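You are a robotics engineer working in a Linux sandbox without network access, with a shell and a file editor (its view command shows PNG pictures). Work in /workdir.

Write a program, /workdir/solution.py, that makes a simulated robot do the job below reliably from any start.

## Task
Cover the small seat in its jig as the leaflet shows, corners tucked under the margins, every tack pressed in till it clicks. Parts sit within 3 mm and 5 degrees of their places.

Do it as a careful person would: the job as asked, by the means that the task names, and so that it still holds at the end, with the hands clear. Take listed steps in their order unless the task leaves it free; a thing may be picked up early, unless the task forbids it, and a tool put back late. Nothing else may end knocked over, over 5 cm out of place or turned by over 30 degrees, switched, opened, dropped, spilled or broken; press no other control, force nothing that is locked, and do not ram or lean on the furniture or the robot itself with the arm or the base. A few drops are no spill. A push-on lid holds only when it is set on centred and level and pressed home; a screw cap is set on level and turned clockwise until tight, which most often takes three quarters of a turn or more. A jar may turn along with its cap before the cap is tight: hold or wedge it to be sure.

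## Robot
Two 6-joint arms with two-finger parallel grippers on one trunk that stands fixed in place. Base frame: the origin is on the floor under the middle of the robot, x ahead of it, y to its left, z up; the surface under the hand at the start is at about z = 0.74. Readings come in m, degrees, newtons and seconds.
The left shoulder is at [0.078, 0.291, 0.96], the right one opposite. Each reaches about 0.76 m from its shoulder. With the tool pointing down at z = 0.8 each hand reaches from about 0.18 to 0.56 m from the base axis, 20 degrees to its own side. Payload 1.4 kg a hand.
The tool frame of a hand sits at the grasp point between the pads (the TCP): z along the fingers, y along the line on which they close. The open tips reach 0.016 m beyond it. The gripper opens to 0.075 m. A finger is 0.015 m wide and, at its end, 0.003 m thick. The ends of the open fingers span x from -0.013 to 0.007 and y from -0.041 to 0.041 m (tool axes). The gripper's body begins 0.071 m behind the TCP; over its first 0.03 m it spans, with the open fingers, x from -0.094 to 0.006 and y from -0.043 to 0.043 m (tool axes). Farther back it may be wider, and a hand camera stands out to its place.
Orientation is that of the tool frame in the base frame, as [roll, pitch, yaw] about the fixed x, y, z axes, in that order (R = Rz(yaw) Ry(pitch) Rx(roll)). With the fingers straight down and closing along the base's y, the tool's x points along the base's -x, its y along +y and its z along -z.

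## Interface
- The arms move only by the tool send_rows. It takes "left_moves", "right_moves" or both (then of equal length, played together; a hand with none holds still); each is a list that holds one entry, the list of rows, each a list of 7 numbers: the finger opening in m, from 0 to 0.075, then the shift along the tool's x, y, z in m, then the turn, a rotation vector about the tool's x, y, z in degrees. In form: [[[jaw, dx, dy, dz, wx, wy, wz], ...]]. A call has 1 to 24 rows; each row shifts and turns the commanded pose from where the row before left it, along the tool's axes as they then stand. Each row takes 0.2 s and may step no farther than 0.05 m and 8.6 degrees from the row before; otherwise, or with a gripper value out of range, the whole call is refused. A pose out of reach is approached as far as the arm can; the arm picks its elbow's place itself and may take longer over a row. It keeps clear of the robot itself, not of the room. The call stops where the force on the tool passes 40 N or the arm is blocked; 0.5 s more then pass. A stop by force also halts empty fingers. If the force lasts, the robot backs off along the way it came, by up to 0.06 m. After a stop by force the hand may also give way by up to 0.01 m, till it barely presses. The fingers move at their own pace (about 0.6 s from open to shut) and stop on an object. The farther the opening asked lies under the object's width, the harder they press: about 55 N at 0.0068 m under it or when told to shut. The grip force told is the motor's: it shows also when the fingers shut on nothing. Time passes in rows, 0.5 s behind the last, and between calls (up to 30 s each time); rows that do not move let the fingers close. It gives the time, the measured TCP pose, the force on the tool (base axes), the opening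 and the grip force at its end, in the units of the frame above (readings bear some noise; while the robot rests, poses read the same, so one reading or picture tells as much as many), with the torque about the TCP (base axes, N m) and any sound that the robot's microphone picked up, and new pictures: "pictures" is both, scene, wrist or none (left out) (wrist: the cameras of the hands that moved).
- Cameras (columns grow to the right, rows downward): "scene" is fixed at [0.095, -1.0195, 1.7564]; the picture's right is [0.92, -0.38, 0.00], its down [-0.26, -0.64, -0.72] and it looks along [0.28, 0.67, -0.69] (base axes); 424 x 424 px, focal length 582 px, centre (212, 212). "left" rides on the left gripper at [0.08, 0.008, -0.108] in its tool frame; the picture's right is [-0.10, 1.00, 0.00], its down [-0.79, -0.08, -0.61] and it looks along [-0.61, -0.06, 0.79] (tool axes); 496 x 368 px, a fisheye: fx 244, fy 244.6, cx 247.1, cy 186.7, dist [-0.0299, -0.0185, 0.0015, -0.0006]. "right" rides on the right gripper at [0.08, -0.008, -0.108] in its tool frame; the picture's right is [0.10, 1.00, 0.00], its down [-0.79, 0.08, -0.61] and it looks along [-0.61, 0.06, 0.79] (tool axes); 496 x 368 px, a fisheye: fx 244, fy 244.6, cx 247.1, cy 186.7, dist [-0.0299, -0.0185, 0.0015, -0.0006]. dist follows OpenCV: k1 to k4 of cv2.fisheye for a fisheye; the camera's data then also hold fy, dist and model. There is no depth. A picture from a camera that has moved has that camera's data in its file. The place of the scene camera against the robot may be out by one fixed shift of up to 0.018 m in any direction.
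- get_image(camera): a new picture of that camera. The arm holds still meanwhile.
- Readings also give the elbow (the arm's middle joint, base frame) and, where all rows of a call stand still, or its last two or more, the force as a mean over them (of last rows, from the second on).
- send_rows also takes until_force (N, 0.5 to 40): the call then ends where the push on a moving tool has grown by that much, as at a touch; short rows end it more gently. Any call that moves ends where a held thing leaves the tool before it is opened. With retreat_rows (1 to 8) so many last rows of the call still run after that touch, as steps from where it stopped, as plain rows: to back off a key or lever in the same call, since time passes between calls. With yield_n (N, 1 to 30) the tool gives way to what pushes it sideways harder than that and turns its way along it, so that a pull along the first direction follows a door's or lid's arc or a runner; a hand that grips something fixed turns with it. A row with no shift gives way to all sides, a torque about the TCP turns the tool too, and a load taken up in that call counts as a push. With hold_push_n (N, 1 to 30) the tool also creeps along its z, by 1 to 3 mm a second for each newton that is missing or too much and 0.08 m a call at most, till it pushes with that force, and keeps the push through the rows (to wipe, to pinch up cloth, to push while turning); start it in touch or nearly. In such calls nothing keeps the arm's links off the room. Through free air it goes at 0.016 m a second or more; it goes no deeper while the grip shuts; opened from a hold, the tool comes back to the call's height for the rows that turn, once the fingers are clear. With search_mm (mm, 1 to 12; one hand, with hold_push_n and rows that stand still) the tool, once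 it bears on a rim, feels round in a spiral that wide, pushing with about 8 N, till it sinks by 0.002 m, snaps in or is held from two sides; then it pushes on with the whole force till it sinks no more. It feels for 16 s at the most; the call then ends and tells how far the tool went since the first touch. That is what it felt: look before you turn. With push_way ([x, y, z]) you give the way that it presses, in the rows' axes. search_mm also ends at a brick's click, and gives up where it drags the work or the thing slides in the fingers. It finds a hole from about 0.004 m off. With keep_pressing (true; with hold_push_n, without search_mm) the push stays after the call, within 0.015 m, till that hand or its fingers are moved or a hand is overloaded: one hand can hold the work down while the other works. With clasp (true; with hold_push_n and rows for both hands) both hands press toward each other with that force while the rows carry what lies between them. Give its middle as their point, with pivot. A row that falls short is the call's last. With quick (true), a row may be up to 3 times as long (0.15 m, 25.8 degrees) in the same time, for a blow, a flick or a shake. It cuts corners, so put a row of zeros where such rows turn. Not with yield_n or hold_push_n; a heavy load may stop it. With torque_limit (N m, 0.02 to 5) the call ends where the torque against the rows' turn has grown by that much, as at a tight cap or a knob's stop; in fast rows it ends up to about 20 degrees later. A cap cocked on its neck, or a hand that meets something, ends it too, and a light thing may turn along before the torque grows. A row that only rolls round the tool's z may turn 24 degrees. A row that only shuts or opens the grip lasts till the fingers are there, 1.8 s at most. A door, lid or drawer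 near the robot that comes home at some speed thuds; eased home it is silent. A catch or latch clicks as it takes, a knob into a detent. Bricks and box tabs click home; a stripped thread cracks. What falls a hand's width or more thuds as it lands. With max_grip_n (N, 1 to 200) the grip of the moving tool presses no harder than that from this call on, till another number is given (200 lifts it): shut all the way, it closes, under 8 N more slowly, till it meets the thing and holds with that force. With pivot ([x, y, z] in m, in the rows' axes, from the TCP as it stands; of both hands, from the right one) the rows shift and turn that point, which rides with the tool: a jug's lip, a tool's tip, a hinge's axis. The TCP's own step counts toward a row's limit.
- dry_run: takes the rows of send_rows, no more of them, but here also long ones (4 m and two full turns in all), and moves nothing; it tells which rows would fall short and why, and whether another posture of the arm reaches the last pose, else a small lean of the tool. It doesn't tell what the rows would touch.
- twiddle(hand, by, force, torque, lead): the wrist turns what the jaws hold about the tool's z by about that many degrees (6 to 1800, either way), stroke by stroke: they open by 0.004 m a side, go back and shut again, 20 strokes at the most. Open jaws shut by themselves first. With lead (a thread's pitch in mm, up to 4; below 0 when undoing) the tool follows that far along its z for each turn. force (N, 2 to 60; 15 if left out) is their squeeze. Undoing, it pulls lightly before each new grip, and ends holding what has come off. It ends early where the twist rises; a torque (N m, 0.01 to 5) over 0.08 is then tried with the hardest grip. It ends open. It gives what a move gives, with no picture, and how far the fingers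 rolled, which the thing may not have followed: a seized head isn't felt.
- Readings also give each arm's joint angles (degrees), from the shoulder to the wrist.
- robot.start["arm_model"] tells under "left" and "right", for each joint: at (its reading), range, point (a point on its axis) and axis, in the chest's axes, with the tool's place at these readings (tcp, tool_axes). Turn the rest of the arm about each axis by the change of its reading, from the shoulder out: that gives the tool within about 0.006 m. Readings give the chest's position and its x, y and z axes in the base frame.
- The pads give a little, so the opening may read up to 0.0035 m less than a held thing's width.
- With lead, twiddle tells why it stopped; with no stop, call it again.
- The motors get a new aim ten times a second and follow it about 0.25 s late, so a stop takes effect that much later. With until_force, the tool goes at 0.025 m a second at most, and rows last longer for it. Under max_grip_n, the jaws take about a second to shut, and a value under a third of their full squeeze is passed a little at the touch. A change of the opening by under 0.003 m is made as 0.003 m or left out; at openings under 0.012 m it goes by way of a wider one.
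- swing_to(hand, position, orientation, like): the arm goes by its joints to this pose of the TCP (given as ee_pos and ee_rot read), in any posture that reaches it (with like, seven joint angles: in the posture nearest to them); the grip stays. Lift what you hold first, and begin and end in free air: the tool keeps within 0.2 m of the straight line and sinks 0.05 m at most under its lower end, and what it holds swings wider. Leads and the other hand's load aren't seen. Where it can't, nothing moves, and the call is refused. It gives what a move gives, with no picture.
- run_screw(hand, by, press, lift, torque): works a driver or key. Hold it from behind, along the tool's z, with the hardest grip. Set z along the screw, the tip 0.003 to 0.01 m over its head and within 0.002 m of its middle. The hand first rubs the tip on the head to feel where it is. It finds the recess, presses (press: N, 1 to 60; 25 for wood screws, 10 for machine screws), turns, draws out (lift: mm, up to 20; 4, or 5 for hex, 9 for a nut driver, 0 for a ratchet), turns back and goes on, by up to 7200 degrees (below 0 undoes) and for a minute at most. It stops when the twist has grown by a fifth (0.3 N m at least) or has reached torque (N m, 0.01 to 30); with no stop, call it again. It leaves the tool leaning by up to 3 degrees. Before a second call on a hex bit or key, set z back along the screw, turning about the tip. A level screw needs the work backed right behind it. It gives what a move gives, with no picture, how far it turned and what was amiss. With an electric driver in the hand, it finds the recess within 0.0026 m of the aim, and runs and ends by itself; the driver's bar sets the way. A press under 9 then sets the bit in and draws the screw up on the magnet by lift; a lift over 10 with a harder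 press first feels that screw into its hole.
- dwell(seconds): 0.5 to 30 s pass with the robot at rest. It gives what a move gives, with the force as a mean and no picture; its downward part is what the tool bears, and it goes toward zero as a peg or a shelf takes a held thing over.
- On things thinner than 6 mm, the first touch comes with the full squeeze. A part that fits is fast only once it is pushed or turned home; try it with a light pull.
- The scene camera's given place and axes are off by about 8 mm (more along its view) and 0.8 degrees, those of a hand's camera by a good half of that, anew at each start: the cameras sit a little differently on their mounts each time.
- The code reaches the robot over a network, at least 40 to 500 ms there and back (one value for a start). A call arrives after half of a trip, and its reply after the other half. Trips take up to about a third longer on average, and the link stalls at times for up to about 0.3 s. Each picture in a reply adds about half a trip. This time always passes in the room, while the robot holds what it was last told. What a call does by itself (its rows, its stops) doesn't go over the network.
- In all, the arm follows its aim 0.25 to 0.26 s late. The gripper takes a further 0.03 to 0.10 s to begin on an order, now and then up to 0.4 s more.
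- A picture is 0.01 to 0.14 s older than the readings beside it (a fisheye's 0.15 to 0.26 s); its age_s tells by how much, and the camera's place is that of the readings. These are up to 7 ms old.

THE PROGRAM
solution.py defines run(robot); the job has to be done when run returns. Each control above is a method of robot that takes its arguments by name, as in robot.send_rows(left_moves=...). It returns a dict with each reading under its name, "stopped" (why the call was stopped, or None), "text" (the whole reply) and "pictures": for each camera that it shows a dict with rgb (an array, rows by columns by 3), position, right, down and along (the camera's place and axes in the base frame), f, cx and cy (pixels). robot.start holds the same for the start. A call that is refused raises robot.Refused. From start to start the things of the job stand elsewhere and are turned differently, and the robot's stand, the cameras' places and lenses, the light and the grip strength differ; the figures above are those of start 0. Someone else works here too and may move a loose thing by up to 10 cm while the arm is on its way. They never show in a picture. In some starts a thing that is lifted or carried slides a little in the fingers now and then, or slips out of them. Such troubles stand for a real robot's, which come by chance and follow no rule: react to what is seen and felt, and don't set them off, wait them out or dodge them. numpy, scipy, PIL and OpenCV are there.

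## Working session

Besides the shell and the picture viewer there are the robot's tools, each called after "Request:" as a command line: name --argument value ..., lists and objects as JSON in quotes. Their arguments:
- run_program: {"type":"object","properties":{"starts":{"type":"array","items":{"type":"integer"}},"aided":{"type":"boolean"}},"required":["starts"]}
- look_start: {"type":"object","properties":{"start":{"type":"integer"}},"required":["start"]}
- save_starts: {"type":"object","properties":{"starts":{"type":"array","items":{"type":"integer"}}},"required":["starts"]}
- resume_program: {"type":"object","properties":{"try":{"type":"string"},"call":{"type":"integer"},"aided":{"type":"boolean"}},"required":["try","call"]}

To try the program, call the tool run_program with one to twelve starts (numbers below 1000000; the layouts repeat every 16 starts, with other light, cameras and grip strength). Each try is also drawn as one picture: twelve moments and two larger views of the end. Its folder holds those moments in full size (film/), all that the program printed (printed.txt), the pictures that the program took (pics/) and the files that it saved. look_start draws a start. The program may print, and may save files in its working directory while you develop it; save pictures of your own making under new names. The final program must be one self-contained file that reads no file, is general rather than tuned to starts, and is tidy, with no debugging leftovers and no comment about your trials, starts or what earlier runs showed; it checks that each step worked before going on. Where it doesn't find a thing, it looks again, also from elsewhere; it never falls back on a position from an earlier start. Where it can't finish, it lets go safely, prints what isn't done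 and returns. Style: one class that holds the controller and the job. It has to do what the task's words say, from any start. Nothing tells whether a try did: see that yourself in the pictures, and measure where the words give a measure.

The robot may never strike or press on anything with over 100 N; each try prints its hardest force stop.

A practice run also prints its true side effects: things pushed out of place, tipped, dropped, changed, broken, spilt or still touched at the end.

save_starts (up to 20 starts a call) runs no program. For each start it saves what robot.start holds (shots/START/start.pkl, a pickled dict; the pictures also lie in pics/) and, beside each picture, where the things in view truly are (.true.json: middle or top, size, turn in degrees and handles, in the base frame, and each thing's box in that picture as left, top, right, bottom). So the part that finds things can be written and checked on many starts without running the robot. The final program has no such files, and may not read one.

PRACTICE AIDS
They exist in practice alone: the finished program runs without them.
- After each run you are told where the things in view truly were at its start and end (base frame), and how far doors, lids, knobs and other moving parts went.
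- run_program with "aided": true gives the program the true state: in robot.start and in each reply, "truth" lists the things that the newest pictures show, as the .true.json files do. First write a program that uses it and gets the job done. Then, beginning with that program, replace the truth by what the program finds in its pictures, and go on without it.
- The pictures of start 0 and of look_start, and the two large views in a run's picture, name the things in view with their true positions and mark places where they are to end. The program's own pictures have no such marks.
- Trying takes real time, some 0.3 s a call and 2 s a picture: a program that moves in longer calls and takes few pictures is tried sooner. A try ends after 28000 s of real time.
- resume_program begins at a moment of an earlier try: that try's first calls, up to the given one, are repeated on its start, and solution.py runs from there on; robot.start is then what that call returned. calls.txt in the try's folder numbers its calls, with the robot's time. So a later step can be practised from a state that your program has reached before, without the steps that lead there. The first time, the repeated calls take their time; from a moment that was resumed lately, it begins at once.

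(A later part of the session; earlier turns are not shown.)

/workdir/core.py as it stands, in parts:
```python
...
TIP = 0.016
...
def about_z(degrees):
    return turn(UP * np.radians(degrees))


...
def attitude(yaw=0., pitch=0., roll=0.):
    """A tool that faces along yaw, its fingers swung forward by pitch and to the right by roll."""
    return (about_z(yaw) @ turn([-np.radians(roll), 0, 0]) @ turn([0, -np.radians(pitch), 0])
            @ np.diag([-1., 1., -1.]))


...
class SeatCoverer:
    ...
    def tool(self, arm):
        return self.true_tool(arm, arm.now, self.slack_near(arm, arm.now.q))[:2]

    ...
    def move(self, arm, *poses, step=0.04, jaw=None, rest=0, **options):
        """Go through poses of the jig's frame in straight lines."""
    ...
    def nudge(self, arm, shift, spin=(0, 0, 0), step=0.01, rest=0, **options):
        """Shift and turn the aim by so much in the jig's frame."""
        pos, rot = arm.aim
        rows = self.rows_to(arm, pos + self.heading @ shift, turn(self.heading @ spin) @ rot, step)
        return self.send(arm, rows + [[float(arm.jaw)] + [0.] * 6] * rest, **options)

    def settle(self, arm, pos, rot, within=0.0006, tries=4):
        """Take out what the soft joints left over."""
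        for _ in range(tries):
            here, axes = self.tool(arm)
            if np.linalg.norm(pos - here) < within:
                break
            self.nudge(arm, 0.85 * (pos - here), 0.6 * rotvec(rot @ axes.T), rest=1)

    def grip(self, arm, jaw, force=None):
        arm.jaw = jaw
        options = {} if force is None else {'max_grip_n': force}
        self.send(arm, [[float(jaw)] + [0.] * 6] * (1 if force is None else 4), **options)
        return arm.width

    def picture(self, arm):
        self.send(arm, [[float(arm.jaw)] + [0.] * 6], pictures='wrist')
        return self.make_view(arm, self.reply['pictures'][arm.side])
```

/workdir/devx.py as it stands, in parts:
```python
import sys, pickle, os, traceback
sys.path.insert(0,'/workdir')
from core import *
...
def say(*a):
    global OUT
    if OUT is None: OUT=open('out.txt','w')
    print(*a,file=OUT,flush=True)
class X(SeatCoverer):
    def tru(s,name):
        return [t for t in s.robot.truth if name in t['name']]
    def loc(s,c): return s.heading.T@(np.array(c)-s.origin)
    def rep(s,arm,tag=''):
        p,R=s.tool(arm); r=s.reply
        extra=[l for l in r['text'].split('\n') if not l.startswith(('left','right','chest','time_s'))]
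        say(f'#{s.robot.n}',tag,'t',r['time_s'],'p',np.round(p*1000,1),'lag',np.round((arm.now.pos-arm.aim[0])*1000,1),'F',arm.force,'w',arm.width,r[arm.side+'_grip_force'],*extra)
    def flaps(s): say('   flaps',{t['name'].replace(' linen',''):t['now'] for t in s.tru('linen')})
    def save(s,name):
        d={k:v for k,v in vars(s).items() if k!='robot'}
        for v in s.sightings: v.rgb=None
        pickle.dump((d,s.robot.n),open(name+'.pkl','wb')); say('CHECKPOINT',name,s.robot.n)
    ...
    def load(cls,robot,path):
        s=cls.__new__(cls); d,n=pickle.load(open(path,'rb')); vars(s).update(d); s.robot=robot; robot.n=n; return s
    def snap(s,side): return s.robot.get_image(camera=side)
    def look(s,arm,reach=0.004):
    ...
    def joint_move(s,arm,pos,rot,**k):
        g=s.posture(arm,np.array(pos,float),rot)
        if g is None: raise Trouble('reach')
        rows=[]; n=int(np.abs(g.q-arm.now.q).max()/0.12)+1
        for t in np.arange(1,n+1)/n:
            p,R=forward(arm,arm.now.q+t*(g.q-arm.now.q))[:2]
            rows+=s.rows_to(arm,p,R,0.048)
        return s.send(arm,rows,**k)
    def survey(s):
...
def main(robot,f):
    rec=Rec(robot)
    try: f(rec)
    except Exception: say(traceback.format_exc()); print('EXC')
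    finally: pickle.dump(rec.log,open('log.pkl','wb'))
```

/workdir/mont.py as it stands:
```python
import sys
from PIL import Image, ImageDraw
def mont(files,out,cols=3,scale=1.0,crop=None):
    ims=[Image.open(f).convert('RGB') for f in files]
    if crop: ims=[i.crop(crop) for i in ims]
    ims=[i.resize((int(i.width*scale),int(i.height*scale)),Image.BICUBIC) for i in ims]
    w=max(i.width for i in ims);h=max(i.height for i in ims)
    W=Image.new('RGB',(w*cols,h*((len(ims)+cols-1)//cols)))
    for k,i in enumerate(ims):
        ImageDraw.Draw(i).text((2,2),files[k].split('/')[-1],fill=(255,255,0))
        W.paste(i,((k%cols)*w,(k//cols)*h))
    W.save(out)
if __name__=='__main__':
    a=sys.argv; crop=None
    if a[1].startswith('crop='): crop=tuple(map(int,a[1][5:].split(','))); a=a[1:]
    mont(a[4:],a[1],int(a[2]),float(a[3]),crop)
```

```bash
cd /workdir; cat > solution.py <<'E'
import sys; sys.path.insert(0,'/workdir')
from devx import *
def carry(s,side,name,top,bed,pitch,roll,depth,force):
    a=s.arms[side]; t=s.tru(name)[0]; c=s.loc(t['centre']); c[2]=top
    R=attitude(0,pitch,roll); al=np.radians(abs(roll)); w=0.029
    h=max(depth,(0.004+w*np.sin(al))/np.cos(al))
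    off=np.array([0,0,-h/2])+R[:,2]*(h/2*np.cos(al)-w/2*np.sin(al)-TIP)
    g=c+off; jaw=w*np.cos(al)+h*np.sin(al)+0.014
    a.jaw=jaw; s.joint_move(a,g+[-0.03,0,0.06],R); s.look(a)
    s.move(a,(g+[0,0,0.03],R),rest=1); s.settle(a,g+[0,0,0.03],R); s.look(a); s.rep(a,'above')
    s.move(a,(g,R),step=0.01,rest=1); s.rep(a,'in'); say('  want',g*1000); s.picture(a)
    s.grip(a,0,force); s.rep(a,'gripped'); s.picture(a); say(s.tru(name))
    s.move(a,(g+[0,0,0.075],R),step=0.015); s.picture(a); s.snap('scene'); s.rep(a,'lifted'); say(s.tru(name))
    p=off+[0,0,bed]
    s.move(a,(p+[0,0,0.078],R),step=0.03,rest=1); s.picture(a); s.rep(a,'over'); s.snap('scene'); say(s.tru(name))
    s.move(a,(p+[0,0,0.045],R),step=0.01,rest=1); s.settle(a,p+[0,0,0.045],R); s.picture(a); s.rep(a,'over2'); say(s.tru(name))
    s.move(a,(p+[0,0,-0.006],R),step=0.005,until_force=8); s.picture(a); s.rep(a,'down'); say(s.tru(name)); s.flaps()
    s.grip(a,jaw,200); s.nudge(a,[0,0,0.06]); s.picture(a); say(s.tru(name)); s.flaps()
    s.joint_move(a,(-0.15,0.3 if side=='left' else -0.3,0.14),attitude())
def job(r):
    s=X(r); s.survey(); s.save('surveyed')
    roll={-0.18:33,-0.08:12}[round(s.origin[1],2)]
    carry(s,'left','foam',0.038,0.033,25,roll,0.014,15)
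    s.ply=None
    carry(s,'right','ply',0.017,0.042,15,0,0.008,20)
    s.snap('scene'); s.save('stacked')
def run(robot): main(robot,job)
E
```

```text
(no output)
```

Request:
run_program --starts '[0,4]' --aided true

```text
start 0: the program ran to its end; ended at 85 s after 54 calls; force stops 0; side effects: sp foam is still touched; picture: runs/006_start0/film.png
truly, at the start (base frame, m): firm foam slab middle [0.535, 0.225, 0.775], turned -90.0 degrees; drilled seat ply middle [0.535, -0.385, 0.765], turned -90.0 degrees; press tack middle [0.369, 0.065, 0.76], turned 102.0 degrees; press tack middle [0.4, 0.233, 0.76], turned 176.0 degrees; press tack middle [0.331, 0.334, 0.76], turned -90.0 degrees; press tack middle [0.453, 0.385, 0.748], turned 67.0 degrees; press tack middle [0.41, 0.267, 0.76], turned 49.0 degrees; press tack middle [0.34, -0.099, 0.76], turned -162.0 degrees; press tack middle [0.287, -0.024, 0.751], turned 170.0 degrees; press tack middle [0.334, -0.478, 0.76], turned 177.0 degrees; press tack middle [0.323, -0.291, 0.76], turned -22.0 degrees; press tack middle [0.315, -0.232, 0.76], turned -87.0 degrees; front linen margin middle [0.403, -0.08, 0.812], turned to -35.1 degrees (shut -60.0, open 93.0); front right linen corner middle [0.418, -0.197, 0.811], turned to -35.1 degrees (shut -60.0, open 93.0); front left linen corner middle [0.418, 0.037, 0.811], turned to -35.1 degrees (shut -60.0, open 93.0); right linen margin middle [0.51, -0.211, 0.812], turned to -35.1 degrees (shut -60.0, open 93.0)
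truly, at the end (base frame, m): firm foam slab middle [0.51, -0.084, 0.771], turned -90.0 degrees; drilled seat ply middle [0.535, -0.385, 0.765], turned -90.0 degrees; press tack middle [0.372, 0.065, 0.76], turned 15.0 degrees; press tack middle [0.342, -0.102, 0.76], turned -75.0 degrees; press tack middle [0.287, -0.024, 0.751], turned 170.0 degrees; press tack middle [0.334, -0.475, 0.76], turned 90.0 degrees; press tack middle [0.325, -0.288, 0.76], turned 65.0 degrees; press tack middle [0.318, -0.232, 0.76], turned 0.0 degrees; sewn linen cover middle [0.51, -0.08, 0.774], turned -91.0 degrees; covering jig middle [0.48, -0.08, 0.753], turned -90.0 degrees; front linen margin middle [0.4, -0.079, 0.809], turned to -51.2 degrees (shut -60.0, open 93.0); back linen margin middle [0.616, -0.081, 0.812], turned to -35.2 degrees (shut -60.0, open 93.0); left linen margin middle [0.511, 0.051, 0.812], turned to -35.3 degrees (shut -60.0, open 93.0); right linen margin middle [0.509, -0.212, 0.812], turned to -35.2 degrees (shut -60.0, open 93.0); front left linen corner middle [0.418, 0.038, 0.811], turned to -35.3 degrees (shut -60.0, open 93.0); front right linen corner middle [0.416, -0.197, 0.811], turned to -35.3 degrees (shut -60.0, open 93.0)
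truly, parts that move: front linen margin turns from -60 (shut) to 93 (open) degrees: -35.1 at the start, -51.2 to -35.1 on the way, -51.2 at the end; front right linen corner turns from -60 (shut) to 93 (open) degrees: -35.1 at the start, -35.3 to -35.1 on the way, -35.3 at the end; front left linen corner turns from -60 (shut) to 93 (open) degrees: -35.1 at the start, -35.3 to -35.1 on the way, -35.3 at the end; right linen margin turns from -60 (shut) to 93 (open) degrees: -35.1 at the start, -35.2 to -35.1 on the way, -35.2 at the end; left linen margin turns from -60 (shut) to 93 (open) degrees: -35.1 at the start, -35.3 to -35.1 on the way, -35.3 at the end; back right linen corner turns from -60 (shut) to 93 (open) degrees: -35.1 at the start, -35.2 to -35.1 on the way, -35.2 at the end; back left linen corner turns from -60 (shut) to 93 (open) degrees: -35.1 at the start, -35.2 to -35.1 on the way, -35.2 at the end; back linen margin turns from -60 (shut) to 93 (open) degrees: -35.1 at the start, -35.2 to -35.1 on the way, -35.2 at the end
EXC

start 4: the program ran to its end; ended at 98 s after 58 calls; force stops 0; side effects: none; picture: runs/006_start4/film.png
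truly, at the start (base frame, m): firm foam slab middle [0.535, 0.125, 0.775], turned -90.0 degrees; drilled seat ply middle [0.535, -0.485, 0.765], turned -90.0 degrees; press tack middle [0.32, -0.176, 0.76], turned -106.0 degrees; press tack middle [0.399, 0.132, 0.76], turned -9.0 degrees; press tack middle [0.289, 0.084, 0.75], turned -172.0 degrees; press tack middle [0.408, 0.06, 0.76], turned 91.0 degrees; press tack middle [0.325, 0.142, 0.76], turned 0.0 degrees; press tack middle [0.306, -0.581, 0.76], turned -5.0 degrees; press tack middle [0.398, -0.58, 0.76], turned 86.0 degrees; press tack middle [0.288, -0.302, 0.748], turned -103.0 degrees; press tack middle [0.285, -0.495, 0.751], turned 137.0 degrees; press tack middle [0.369, -0.322, 0.76], turned -56.0 degrees; front left linen corner middle [0.418, -0.063, 0.811], turned to -35.1 degrees (shut -60.0, open 93.0); left linen margin middle [0.51, -0.049, 0.812], turned to -35.1 degrees (shut -60.0, open 93.0); front right linen corner middle [0.418, -0.297, 0.811], turned to -35.1 degrees (shut -60.0, open 93.0); front linen margin middle [0.403, -0.18, 0.812], turned to -35.1 degrees (shut -60.0, open 93.0)
truly, at the end (base frame, m): firm foam slab middle [0.537, 0.112, 0.775], turned -90.0 degrees; drilled seat ply middle [0.535, -0.485, 0.765], turned -90.0 degrees; press tack middle [0.324, -0.177, 0.76], turned -19.0 degrees; press tack middle [0.399, 0.135, 0.76], turned 78.0 degrees; press tack middle [0.289, 0.085, 0.75], turned -179.0 degrees; press tack middle [0.306, -0.577, 0.76], turned 82.0 degrees; press tack middle [0.401, -0.58, 0.76], turned 0.0 degrees; press tack middle [0.288, -0.302, 0.748], turned -103.0 degrees; press tack middle [0.285, -0.495, 0.751], turned 137.0 degrees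; press tack middle [0.372, -0.32, 0.76], turned 31.0 degrees; sewn linen cover middle [0.51, -0.18, 0.774], turned -90.0 degrees; covering jig middle [0.48, -0.18, 0.753], turned -90.0 degrees; front linen margin middle [0.403, -0.18, 0.812], turned to -35.1 degrees (shut -60.0, open 93.0); back linen margin middle [0.616, -0.18, 0.812], turned to -35.1 degrees (shut -60.0, open 93.0); left linen margin middle [0.51, -0.049, 0.812], turned to -35.1 degrees (shut -60.0, open 93.0); right linen margin middle [0.51, -0.312, 0.812], turned to -35.1 degrees (shut -60.0, open 93.0)
truly, parts that move: front left linen corner turns from -60 (shut) to 93 (open) degrees: -35.1 at the start, -35.1 to -35.1 on the way, -35.1 at the end; left linen margin turns from -60 (shut) to 93 (open) degrees: -35.1 at the start, -35.1 to -35.1 on the way, -35.1 at the end; front right linen corner turns from -60 (shut) to 93 (open) degrees: -35.1 at the start, -35.2 to -35.1 on the way, -35.2 at the end; front linen margin turns from -60 (shut) to 93 (open) degrees: -35.1 at the start, -35.1 to -35.1 on the way, -35.1 at the end; right linen margin turns from -60 (shut) to 93 (open) degrees: -35.1 at the start, -35.1 to -35.1 on the way, -35.1 at the end; back right linen corner turns from -60 (shut) to 93 (open) degrees: -35.1 at the start, -35.1 to -35.1 on the way, -35.1 at the end; back left linen corner turns from -60 (shut) to 93 (open) degrees: -35.1 at the start, -35.2 to -35.1 on the way, -35.2 at the end; back linen margin turns from -60 (shut) to 93 (open) degrees: -35.1 at the start, -35.1 to -35.1 on the way, -35.1 at the end
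EXC
```

```bash
cd /workdir; for s in 0 4; do cat runs/006_start$s/out.txt | cut -c1-260; done
```

```text
   look right 12 12 12 jump [ 4.  -6.3  2.2]
   look right 17 11 11 jump [0.7 0.1 0.5]
   look right 12 12 12 jump [-0.4  4.9 -0.6]
   look right 17 14 14 jump [0.  1.1 1.2]
   look right 16 10 10 jump [0.5 0.8 1. ]
   look right 12 11 11 jump [ 0.1  0.2 -1.1]
   look right 12 3 3 jump [ 0.4 -0.9 -0.2]
   look right 12 10 10 jump [0.2 0.1 0.1]
right [ 0.19  0.18  0.05  0.3   1.08 -5.26] [-1.6 -5.1  0.7] [0.3 0.8 1.1] [-0.23  0.34  0.15] [ 4.5  4.7 -2.8] [ 0.1  -1.32]
   look left 6 5 5 jump [2.5 0.  1.5]
   look left 5 5 5 jump [ 0.6 -0.8  0.3]
   look left 11 5 5 jump [ 1.3  1.5 -0.7]
   look left 4 4 4 jump [ 0.7  0.2 -0.2]
   look left 5 5 5 jump [ 1.7 -0.7  0.2]
   look left 5 5 5 jump [ 1.1  0.4 -2.3]
   look left 0 0 0 jump [0. 0. 0.]
   look left 5 5 5 jump [ 0.2  0.5 -0.2]
left [-0.06  0.19 -0.26  2.05  0.89  2.76] [ 0.8 -1.4  0.3] [0.5 1.2 2.1] [-0.16 -0.44  0.03] [11.7 -0.5 -0.4] [-0.07 -0.13]
CHECKPOINT surveyed 32
   look left 0 0 0 jump [0. 0. 0.]
   look left 0 0 0 jump [0. 0. 0.]
#37 above t 60.7 p [ 20.3 307.2  72. ] lag [-0.5 -1.   1. ] F [ 0.1 -0.4 -0.8] w 0.0458 0.0
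#38 in t 62.2 p [ 20.5 307.1  43.2] lag [ 0.7 -0.2  1.4] F [-1.1  0.1 -0.1] w 0.0458 0.0
  want [ 19.8577 307.2928  41.7867]
#40 gripped t 66.5 p [ 19.8 307.1  42. ] lag [-0.  -0.2  0.2] F [-0.1  1.1  1.5] w 0.0223 8.6
[{'name': 'firm foam slab', 'centre': [0.535, 0.225, 0.775], 'size': [0.237, 0.187, 0.03], 'yaw': -90.0, 'tilt': 1, 'foot_top_z': [0.758, 0.792]}]
#44 lifted t 70.1 p [ 16.8 308.7 110.6] lag [-3.   0.9 -6.4] F [ 0.2 -0.2 -0.4] w 0.0186 12.3
[{'name': 'firm foam slab', 'centre': [0.53, 0.225, 0.843], 'size': [0.237, 0.187, 0.03], 'yaw': -90.0, 'tilt': 1, 'foot_top_z': [0.825, 0.861]}]
#46 over t 74.8 p [ -7.3   3.5 108.4] lag [-2.9  0.2 -6.5] F [ 4.9 -4.9 -0.8] w 0.0177 13.5
[{'name': 'firm foam slab', 'centre': [0.506, -0.08, 0.84], 'size': [0.237, 0.187, 0.03], 'yaw': -90.0, 'tilt': 1, 'foot_top_z': [0.823, 0.857]}]
#52 over2 t 80.7 p [-4.9  2.6 81.9] lag [-1.8  2.4 -6.4] F [-0.6  0.5 -0.7] w 0.0171 11.4
[{'name': 'firm foam slab', 'centre': [0.509, -0.082, 0.815], 'size': [0.237, 0.187, 0.03], 'yaw': -91.0, 'tilt': 2, 'foot_top_z': [0.794, 0.835]}]
#54 down t 84.6 p [-4.9  1.  37.3] lag [ 0.1 -1.3  6.6] F [-1.3  0.9  0.5] w 0.0174 11.7
[{'name': 'firm foam slab', 'centre': [0.51, -0.083, 0.771], 'size': [0.237, 0.187, 0.03], 'yaw': -90.0, 'tilt': 2, 'foot_top_z': [0.751, 0.791]}]
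Traceback (most recent call last):
  File "/workdir/devx.py", line 68, in main
    try: f(rec)
         ~^^^^^
  File "solution.py", line 23, in job
    carry(s,'left','foam',0.038,0.033,25,roll,0.014,15)
    ~~~~~^^^^^^^^^^^^^^^^^^^^^^^^^^^^^^^^^^^^^^^^^^^^^^
  File "solution.py", line 17, in carry
    s.move(a,(p+[0,0,-0.006],R),step=0.005,until_force=8); s.picture(a); s.rep(a,'down'); say(s.tru(name)); s.flaps()
                                                                                                            ~~~~~~~^^
  File "/workdir/devx.py", line 28, in flaps
    def flaps(s): say('   flaps',{t['name'].replace(' linen',''):t['now'] for t in s.tru('linen')})
                                                                 ~^^^^^^^
KeyError: 'now'

   look right 12 5 5 jump [ 8.3 -2.2 10.3]
   look right 15 10 10 jump [-6.4  0.7  0.5]
   look right 10 10 10 jump [ 0.6 -1.1 -0. ]
   look right 13 13 13 jump [-1.  -0.8 -0.7]
   look right 10 10 10 jump [-0.7  0.1 -4.9]
   look right 12 11 11 jump [ 0.4 -0.2 -0.9]
   look right 11 3 3 jump [ 0.1 -1.4 -0.4]
   look right 18 12 12 jump [-0.1 -0.7 -0.2]
right [ 0.22  0.42 -0.01 -2.45  0.99 -2.79] [ 0.4  0.8 -6.8] [0.3 0.9 1.2] [-0.65 -0.43 -0.06] [-7.1  2.8  0.2] [-0.01 -1.42]
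   look left 6 5 5 jump [3.7 4.4 0.8]
   look left 5 5 5 jump [ 0.8 -0.5 -0. ]
   look left 12 5 5 jump [-0.  -1.5 -0.8]
   look left 4 4 4 jump [-0.  -0.4 -0.2]
   look left 6 5 5 jump [ 1.2 -0.8 -1. ]
   look left 5 5 5 jump [ 1.1  0.6 -2. ]
   look left 2 0 0 jump [0. 0. 0.]
   look left 6 5 5 jump [ 0.1  0.1 -0.1]
left [ 0.04  0.27 -0.47  1.86  0.32 -1.76] [-0.3  0.8 -0.9] [0.5 1.2 2. ] [-0.36 -0.34 -0.01] [ 8.9 -0.9 -1.6] [ 0.24 -0.07]
CHECKPOINT surveyed 32
   look left 0 0 0 jump [0. 0. 0.]
   look left 0 0 0 jump [0. 0. 0.]
#40 above t 70.1 p [ 19.5 312.3  66.5] lag [ 0.7 -0.1 -0.1] F [ 1.5  0.8 -0.2] w 0.0507 0.1
#41 in t 71.8 p [ 21.4 311.6  42.7] lag [ 2.1 -0.8  6. ] F [-0.6  0.1  0.1] w 0.0507 0.0
  want [ 19.0833 311.9105  36.8402]
#43 gripped t 77.3 p [ 24.6 312.   44.8] lag [5.6 0.8 8.2] F [-0.1  0.4  0.8] w 0.0 0.0
[{'name': 'firm foam slab', 'centre': [0.537, 0.112, 0.775], 'size': [0.237, 0.187, 0.03], 'yaw': -90.0, 'tilt': 1, 'foot_top_z': [0.759, 0.791]}]
#47 lifted t 81.1 p [ 17.4 312.3 108.3] lag [-1.8 -0.2 -3.6] F [ 0.2 -0.2  0. ] w 0.0 0.0
[{'name': 'firm foam slab', 'centre': [0.537, 0.112, 0.775], 'size': [0.237, 0.187, 0.03], 'yaw': -90.0, 'tilt': 0, 'foot_top_z': [0.76, 0.79]}]
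#49 over t 85.8 p [ -5.6   7.4 113.6] lag [-0.9 -0.5  3.8] F [-1.6  1.7  0.2] w 0.0 0.0
[{'name': 'firm foam slab', 'centre': [0.537, 0.112, 0.775], 'size': [0.237, 0.187, 0.03], 'yaw': -90.0, 'tilt': 0, 'foot_top_z': [0.76, 0.79]}]
#56 over2 t 93.6 p [-5.8  6.3 76.9] lag [-0.  -0.4  2.2] F [-0.8  2.  -0.3] w 0.0 0.0
[{'name': 'firm foam slab', 'centre': [0.537, 0.112, 0.775], 'size': [0.237, 0.187, 0.03], 'yaw': -90.0, 'tilt': 0, 'foot_top_z': [0.76, 0.79]}]
#58 down t 97.5 p [-5.   6.1 29.7] lag [ 0.9 -0.7  3.9] F [0.8 0.5 0.6] w 0.0 0.0
[{'name': 'firm foam slab', 'centre': [0.537, 0.112, 0.775], 'size': [0.237, 0.187, 0.03], 'yaw': -90.0, 'tilt': 0, 'foot_top_z': [0.76, 0.79]}]
Traceback (most recent call last):
  File "/workdir/devx.py", line 68, in main
    try: f(rec)
         ~^^^^^
  File "solution.py", line 23, in job
    carry(s,'left','foam',0.038,0.033,25,roll,0.014,15)
    ~~~~~^^^^^^^^^^^^^^^^^^^^^^^^^^^^^^^^^^^^^^^^^^^^^^
  File "solution.py", line 17, in carry
    s.move(a,(p+[0,0,-0.006],R),step=0.005,until_force=8); s.picture(a); s.rep(a,'down'); say(s.tru(name)); s.flaps()
                                                                                                            ~~~~~~~^^
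  File "/workdir/devx.py", line 28, in flaps
    def flaps(s): say('   flaps',{t['name'].replace(' linen',''):t['now'] for t in s.tru('linen')})
                                                                 ~^^^^^^^
KeyError: 'now'
```

```bash
cd /workdir; python3 mont.py v/a.png 4 0.9 $(ls runs/006_start4/pics/*.png | tail -n 12 | head -6) $(ls runs/006_start0/pics/*.png | tail -n 10)
```

```text
(no output)
```

View /workdir/v/a.png

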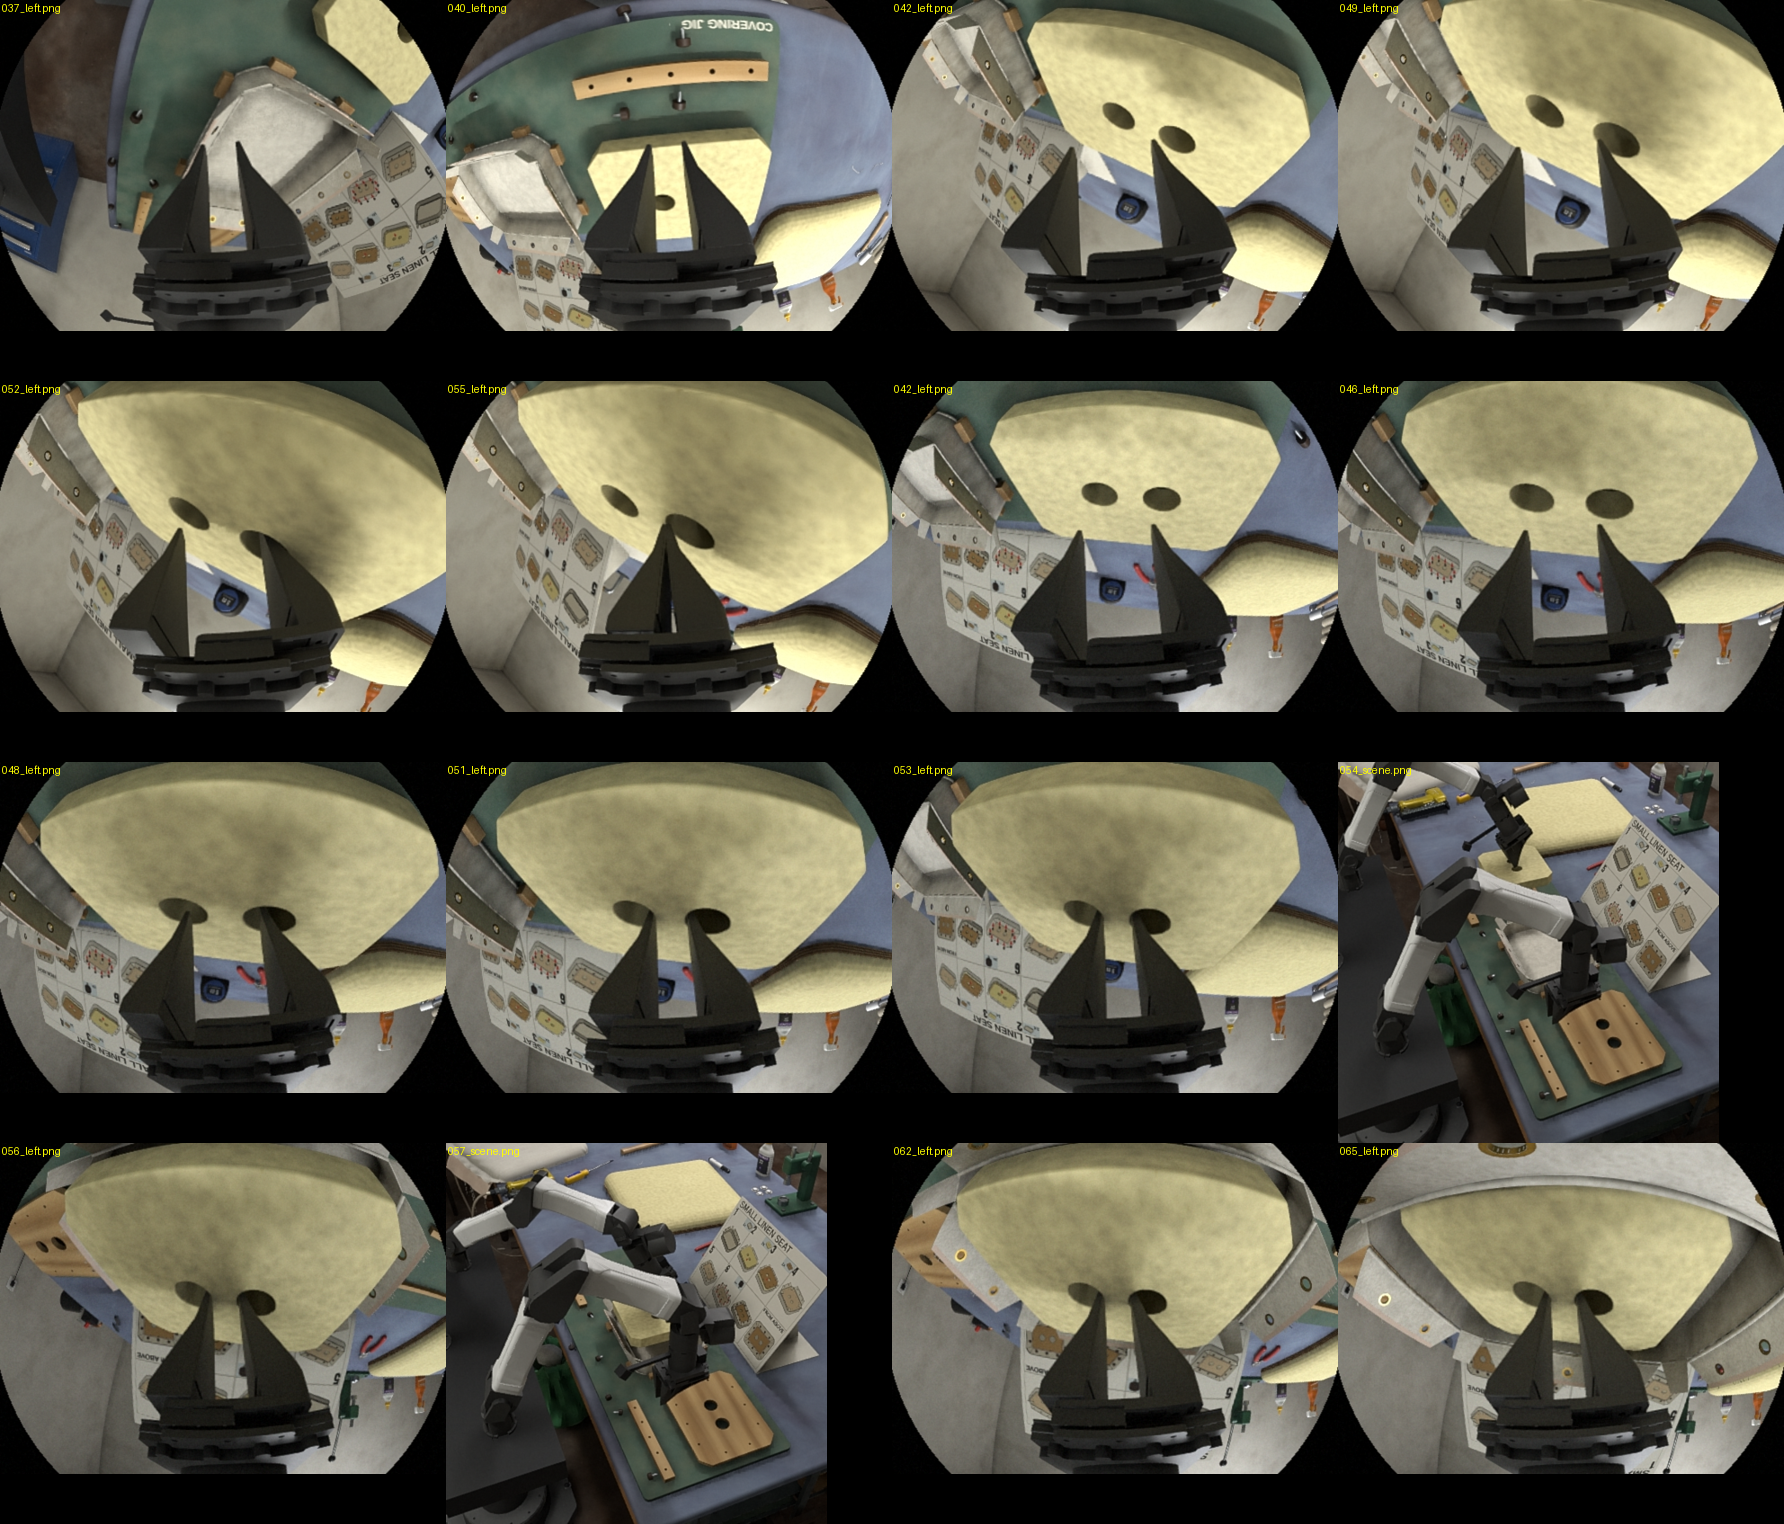

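```bash
cd /workdir; sed -i "s/for t in s.tru('linen')})/for t in s.tru('linen') if 'now' in t})/" devx.py
cat >> devx.py <<'E'
def cam_at(s,arm,cam,R):
    return np.array(cam)-R@arm.camera_pos,R
E
cat > solution.py <<'E'
import sys; sys.path.insert(0,'/workdir')
from devx import *
def job(r):
    s=X.load(r,'/workdir/runs/006_start0/surveyed.pkl'); L,Rt=s.arms['left'],s.arms['right']
    views=[]
    def both(tag):
        vr=s.look(Rt); vl=s.look(L); views.append((tag,vl,vr)); s.rep(Rt,tag)
    s.joint_move(L,*cam_at(s,L,(-0.22,0.06,0.13),attitude(-40,25))); s.grip(L,0.07)
    Rt.jaw=0.0
    s.joint_move(Rt,(-0.19,-0.13,0.08),attitude(0,0)); both('side')
    s.joint_move(Rt,(-0.19,-0.13,0.08),attitude(0,25)); both('side25')
    s.joint_move(Rt,(-0.19,-0.13,0.08),attitude(-70,0)); both('front')
    s.grip(Rt,0.03); both('front open')
    s.joint_move(Rt,(-0.19,-0.13,0.08),attitude(0,0)); both('side open')
    # tack at (0.34,-0.099)
    t=min(s.tru('tack'),key=lambda t:np.linalg.norm(np.array(t['centre'][:2])-[0.34,-0.099])); say(t)
    s.joint_move(L,*cam_at(s,L,(-0.2,0.19,0.12),attitude(-40,25)))
    c=s.loc(t['centre']); yaw=t['yaw']+180; u=about_z(yaw)[:,0]; head=c-0.006*u
    R=attitude(yaw,0); g=head+[0,0,0.009]
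    s.move(Rt,(g+[0,0,0.03],R),rest=1); both('hover'); s.settle(Rt,g+[0,0,0.012],R); both('hover2')
    s.move(Rt,(g,R),step=0.005,rest=1); both('down')
    s.grip(Rt,0,10); both('grip'); say(s.tru('tack'))
    s.nudge(Rt,[0,0,0.04]); both('lift'); say(s.tru('tack'))
    s.move(Rt,((-0.19,-0.02,0.07),attitude(0,0))); both('show')
    s.move(Rt,((-0.19,-0.02,0.07),attitude(0,35))); both('show35'); say([t for t in s.tru('tack') if t['centre'][2]>0.78])
    s.save('held')
    pickle.dump(views,open('views.pkl','wb'))
def run(robot): main(robot,job)
E
```

```text
(no output)
```

Request:
resume_program --try "006_start0" --call 32 --aided true

```text
start 0: the program ran to its end; ended at 114 s after 43 calls; force stops 0; side effects: sp corner front left is still touched; sp margin front is still touched; picture: runs/007_start0/film.png
truly, at the start (base frame, m): firm foam slab middle [0.535, 0.225, 0.775], turned -90.0 degrees; drilled seat ply middle [0.535, -0.385, 0.765], turned -90.0 degrees; press tack middle [0.369, 0.065, 0.76], turned 102.0 degrees; press tack middle [0.4, 0.233, 0.76], turned 176.0 degrees; press tack middle [0.331, 0.334, 0.76], turned -90.0 degrees; press tack middle [0.453, 0.385, 0.748], turned 67.0 degrees; press tack middle [0.41, 0.267, 0.76], turned 49.0 degrees; press tack middle [0.34, -0.099, 0.76], turned -162.0 degrees; press tack middle [0.287, -0.024, 0.751], turned 170.0 degrees; press tack middle [0.334, -0.478, 0.76], turned 177.0 degrees; press tack middle [0.323, -0.291, 0.76], turned -22.0 degrees; press tack middle [0.315, -0.232, 0.76], turned -87.0 degrees; front linen margin middle [0.403, -0.08, 0.812], turned to -35.1 degrees (shut -60.0, open 93.0); front right linen corner middle [0.418, -0.197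, 0.811], turned to -35.1 degrees (shut -60.0, open 93.0); front left linen corner middle [0.418, 0.037, 0.811], turned to -35.1 degrees (shut -60.0, open 93.0); right linen margin middle [0.51, -0.211, 0.812], turned to -35.1 degrees (shut -60.0, open 93.0)
truly, at the end (base frame, m): firm foam slab middle [0.535, 0.225, 0.775], turned -90.0 degrees; drilled seat ply middle [0.535, -0.385, 0.765], turned -90.0 degrees; press tack middle [0.372, 0.066, 0.76], turned 15.0 degrees; press tack middle [0.342, -0.102, 0.76], turned -75.0 degrees; press tack middle [0.287, -0.024, 0.751], turned 170.0 degrees; press tack middle [0.334, -0.482, 0.76], turned -97.0 degrees; press tack middle [0.325, -0.288, 0.76], turned 65.0 degrees; press tack middle [0.318, -0.232, 0.76], turned 0.0 degrees; front left linen corner middle [0.416, 0.043, 0.805], turned to -60.0 degrees (shut -60.0, open 93.0); front linen margin middle [0.403, -0.078, 0.812], turned to -38.6 degrees (shut -60.0, open 93.0); left linen margin middle [0.512, 0.052, 0.812], turned to -36.7 degrees (shut -60.0, open 93.0); covering jig middle [0.48, -0.08, 0.753], turned -90.0 degrees; front right linen corner middle [0.416, -0.196, 0.811], turned to -35.4 degrees (shut -60.0, open 93.0); sewn linen cover middle [0.51, -0.08, 0.774], turned -91.0 degrees; back left linen corner middle [0.605, 0.037, 0.81], turned to -39.9 degrees (shut -60.0, open 93.0); back linen margin middle [0.618, -0.081, 0.811], turned to -40.4 degrees (shut -60.0, open 93.0)
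truly, parts that move: front linen margin turns from -60 (shut) to 93 (open) degrees: -35.1 at the start, -60 to -35.1 on the way, -38.6 at the end; front right linen corner turns from -60 (shut) to 93 (open) degrees: -35.1 at the start, -35.4 to -34.5 on the way, -35.4 at the end; front left linen corner turns from -60 (shut) to 93 (open) degrees: -35.1 at the start, -60 to -34.5 on the way, -60 at the end; right linen margin turns from -60 (shut) to 93 (open) degrees: -35.1 at the start, -37 to -35.1 on the way, -37 at the end; left linen margin turns from -60 (shut) to 93 (open) degrees: -35.1 at the start, -36.7 to -35.1 on the way, -36.7 at the end; back right linen corner turns from -60 (shut) to 93 (open) degrees: -35.1 at the start, -35.1 to -35.1 on the way, -35.1 at the end; back linen margin turns from -60 (shut) to 93 (open) degrees: -40 at the start, -40.4 to -40 on the way, -40.4 at the end; back left linen corner turns from -60 (shut) to 93 (open) degrees: -39.7 at the start, -39.9 to -39.7 on the way, -39.9 at the end
```

```bash
cd /workdir; cat runs/007_start0/out.txt | cut -c1-200; python3 mont.py v/a.png 4 0.9 $(ls runs/007_start0/pics/*left.png | tail -n 12) $(ls runs/007_start0/pics/*right.png | tail -n 4)
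```

```text
   look right 10 9 9 jump [-0.2 -0.8 -0. ]
   look left 0 0 0 jump [0. 0. 0.]
#37 side t 62.3 p [-182.5 -138.8   79. ] lag [ 7.7 -7.2 -1.1] F [ 4. -3.  0.] w 0.0 42.8
   look right 9 9 9 jump [-0.2 -0.  -0. ]
   look left 1 0 0 jump [0. 0. 0.]
#40 side25 t 65.5 p [-180.9 -139.7   76.3] lag [  9.  -10.2  -4.8] F [ 2.2 -2.8 -0.5] w 0.0 42.8
   look right 2 2 2 jump [-0.   0.5  0.1]
   look left 2 0 0 jump [0. 0. 0.]
#43 front t 70.2 p [-184.5 -133.2   77.1] lag [ 4.8 -4.7 -4.1] F [-0.9  0.5  0.8] w 0.0 42.2
   look right 6 6 6 jump [ 0.  -0.1 -0.5]
   look left 1 0 0 jump [0. 0. 0.]
#46 front open t 73.2 p [-184.3 -133.3   76.7] lag [ 5.  -4.7 -4. ] F [-0.2 -0.2 -0.2] w 0.0299 0.0
   look right 10 9 9 jump [-0.2  0.  -0.4]
   look left 1 0 0 jump [0. 0. 0.]
#49 side open t 77.9 p [-183.5 -136.1   75.2] lag [ 5.6 -5.9 -4.4] F [ 0.8 -1.2 -0.9] w 0.0299 0.1
{'name': 'press tack', 'centre': [0.342, -0.102, 0.76], 'size': [0.016, 0.016, 0.022], 'yaw': -75.0, 'tilt': 91, 'foot_top_z': [0.749, 0.771]}
   look right 2 0 0 jump [0. 0. 0.]
   look left 0 0 0 jump [0. 0. 0.]
#53 hover t 84.5 p [-171.9  -61.    45.4] lag [ -5.6 -33.   -0.5] F [-0.2 -4.1  0. ] w 0.0299 0.1
   look right 1 0 0 jump [0. 0. 0.]
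   look left 0 0 0 jump [0. 0. 0.]
#59 hover2 t 89.7 p [-171.8  -60.7   45.4] lag [ -23.9 -145.5   55.2] F [-0.3 -3.3 -1. ] w 0.0299 0.0
   look right 5 1 1 jump [-0.7 -0.3  0.4]
   look left 0 0 0 jump [0. 0. 0.]
#63 down t 97.4 p [-225.1  -94.1  113.6] lag [-54.6 -66.5 100.6] F [-0.5  0.5 -0.8] w 0.0299 0.2
   look right 4 1 1 jump [-0.1 -0.3  0. ]
   look left 1 0 0 jump [0. 0. 0.]
#66 grip t 102.3 p [-225.4  -93.9  115.1] lag [-54.8 -66.  102.1] F [-0.6 -0.5 -0.2] w 0.0 0.0
[{'name': 'press tack', 'centre': [0.372, 0.065, 0.76], 'size': [0.016, 0.016, 0.022], 'yaw': 15.0, 'tilt': 91, 'foot_top_z': [0.749, 0.771]}, {'name': 'press tack', 'centre': [0.342, -0.102, 0.76], '
   look right 6 1 1 jump [-0.   0.1 -0. ]
   look left 0 0 0 jump [0. 0. 0.]
#69 lift t 105.0 p [-224.8  -93.9  115.6] lag [-54.2 -66.2  62.6] F [-1.3 -0.2 -0.5] w 0.0 0.0
[{'name': 'press tack', 'centre': [0.372, 0.065, 0.76], 'size': [0.016, 0.016, 0.022], 'yaw': 15.0, 'tilt': 91, 'foot_top_z': [0.749, 0.771]}, {'name': 'press tack', 'centre': [0.342, -0.102, 0.76], '
   look right 2 0 0 jump [0. 0. 0.]
   look left 0 0 0 jump [0. 0. 0.]
#72 show t 110.1 p [-222.2  -76.7  130.7] lag [-29.2 -60.   59.3] F [-0.2 -0.2 -1.3] w 0.0 0.1
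   look right 0 0 0 jump [0. 0. 0.]
   look left 0 0 0 jump [0. 0. 0.]
#75 show35 t 113.7 p [-219.6  -76.   132.4] lag [-27.7 -59.7  60.1] F [ 0.9 -0.1 -0.1] w 0.0 0.1
[]
CHECKPOINT held 75
```

View /workdir/v/a.png

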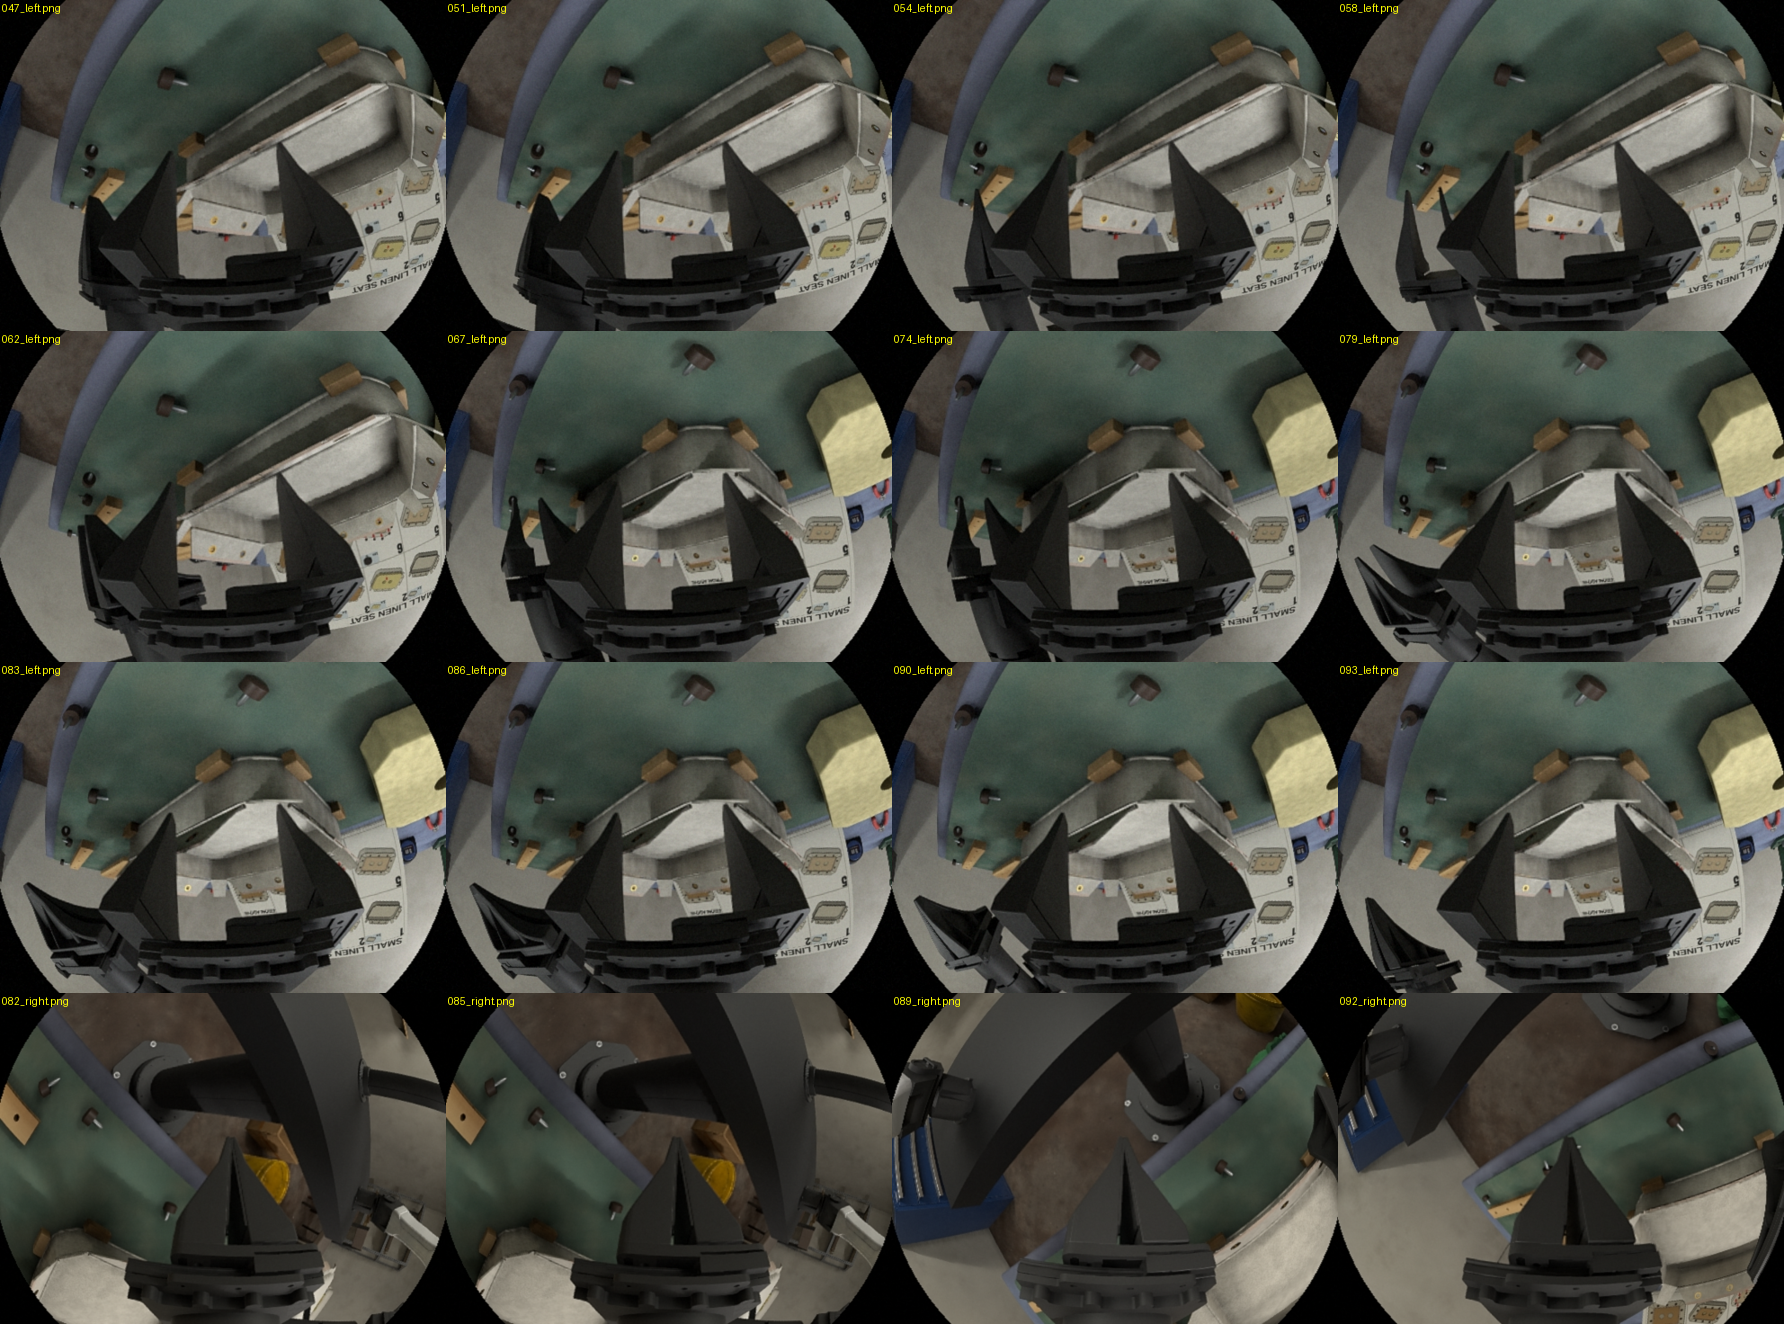

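```bash
cd /workdir; cat > solution.py <<'E'
import sys; sys.path.insert(0,'/workdir')
from devx import *
def job(r):
    s=X(r); s.survey(); s.save('surveyed'); L,Rt=s.arms['left'],s.arms['right']
    out=[]
    def shot(p,R,jaw):
        L.jaw=jaw; s.joint_move(L,s.loc(p),R); s.grip(L,jaw); out.append((s.snap('scene')['pictures']['scene'],s.tool(L),L.width)); s.rep(L)
    shot((0.3,0.45,0.95),attitude(24),0)
    shot((0.07,0.63,0.93),attitude(24),0)
    shot((0.10,0.645,0.93),attitude(24),0)
    shot((0.07,0.63,0.95),attitude(24),0)
    shot((0.07,0.63,0.93),attitude(114),0)
    shot((0.07,0.63,0.93),attitude(114),0.075)
    shot((0.07,0.63,0.93),attitude(114),0.024)
    pickle.dump((out,s.origin),open('views.pkl','wb'))
    # touch probing on the ply top (z=0.017), near its front edge
    s.grip(Rt,0)
    for pitch in (0,15,30,40,-20):
        R=attitude(0,pitch); p=np.array([-0.035,-0.335,0.017+0.016])
        s.move(Rt,(p+[0,0,0.03],R)); s.look(Rt); s.move(Rt,(p+[0,0,0.006],R),step=0.01); s.look(Rt)
        for k in range(7):
            s.nudge(Rt,[0,0,-0.003],rest=2); s.rep(Rt,f'pitch {pitch}')
        s.look(Rt); s.rep(Rt); s.move(Rt,(p+[0,0,0.03],R))
    R=attitude(0,15)
    s.move(Rt,(p+[0,0,0.012],R)); s.move(Rt,(p+[0,0,-0.04],R),step=0.003,until_force=6); s.rep(Rt,'until6')
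    s.nudge(Rt,[0,0,0],rest=2); s.rep(Rt,'rest')
    for f in (5,10,20,30):
        s.nudge(Rt,[0,0,0],rest=8,hold_push_n=f,push_way=list(map(float,Rt.now.rot.T@[0,0,-1]))); s.rep(Rt,f'hold {f}')
    s.nudge(Rt,[0,0,0],rest=2); s.rep(Rt,'rest')
    s.move(Rt,(p+[0,0,0.03],R),rest=1); s.rep(Rt,'up')
def run(robot): main(robot,job)
E
```

```text
(no output)
```

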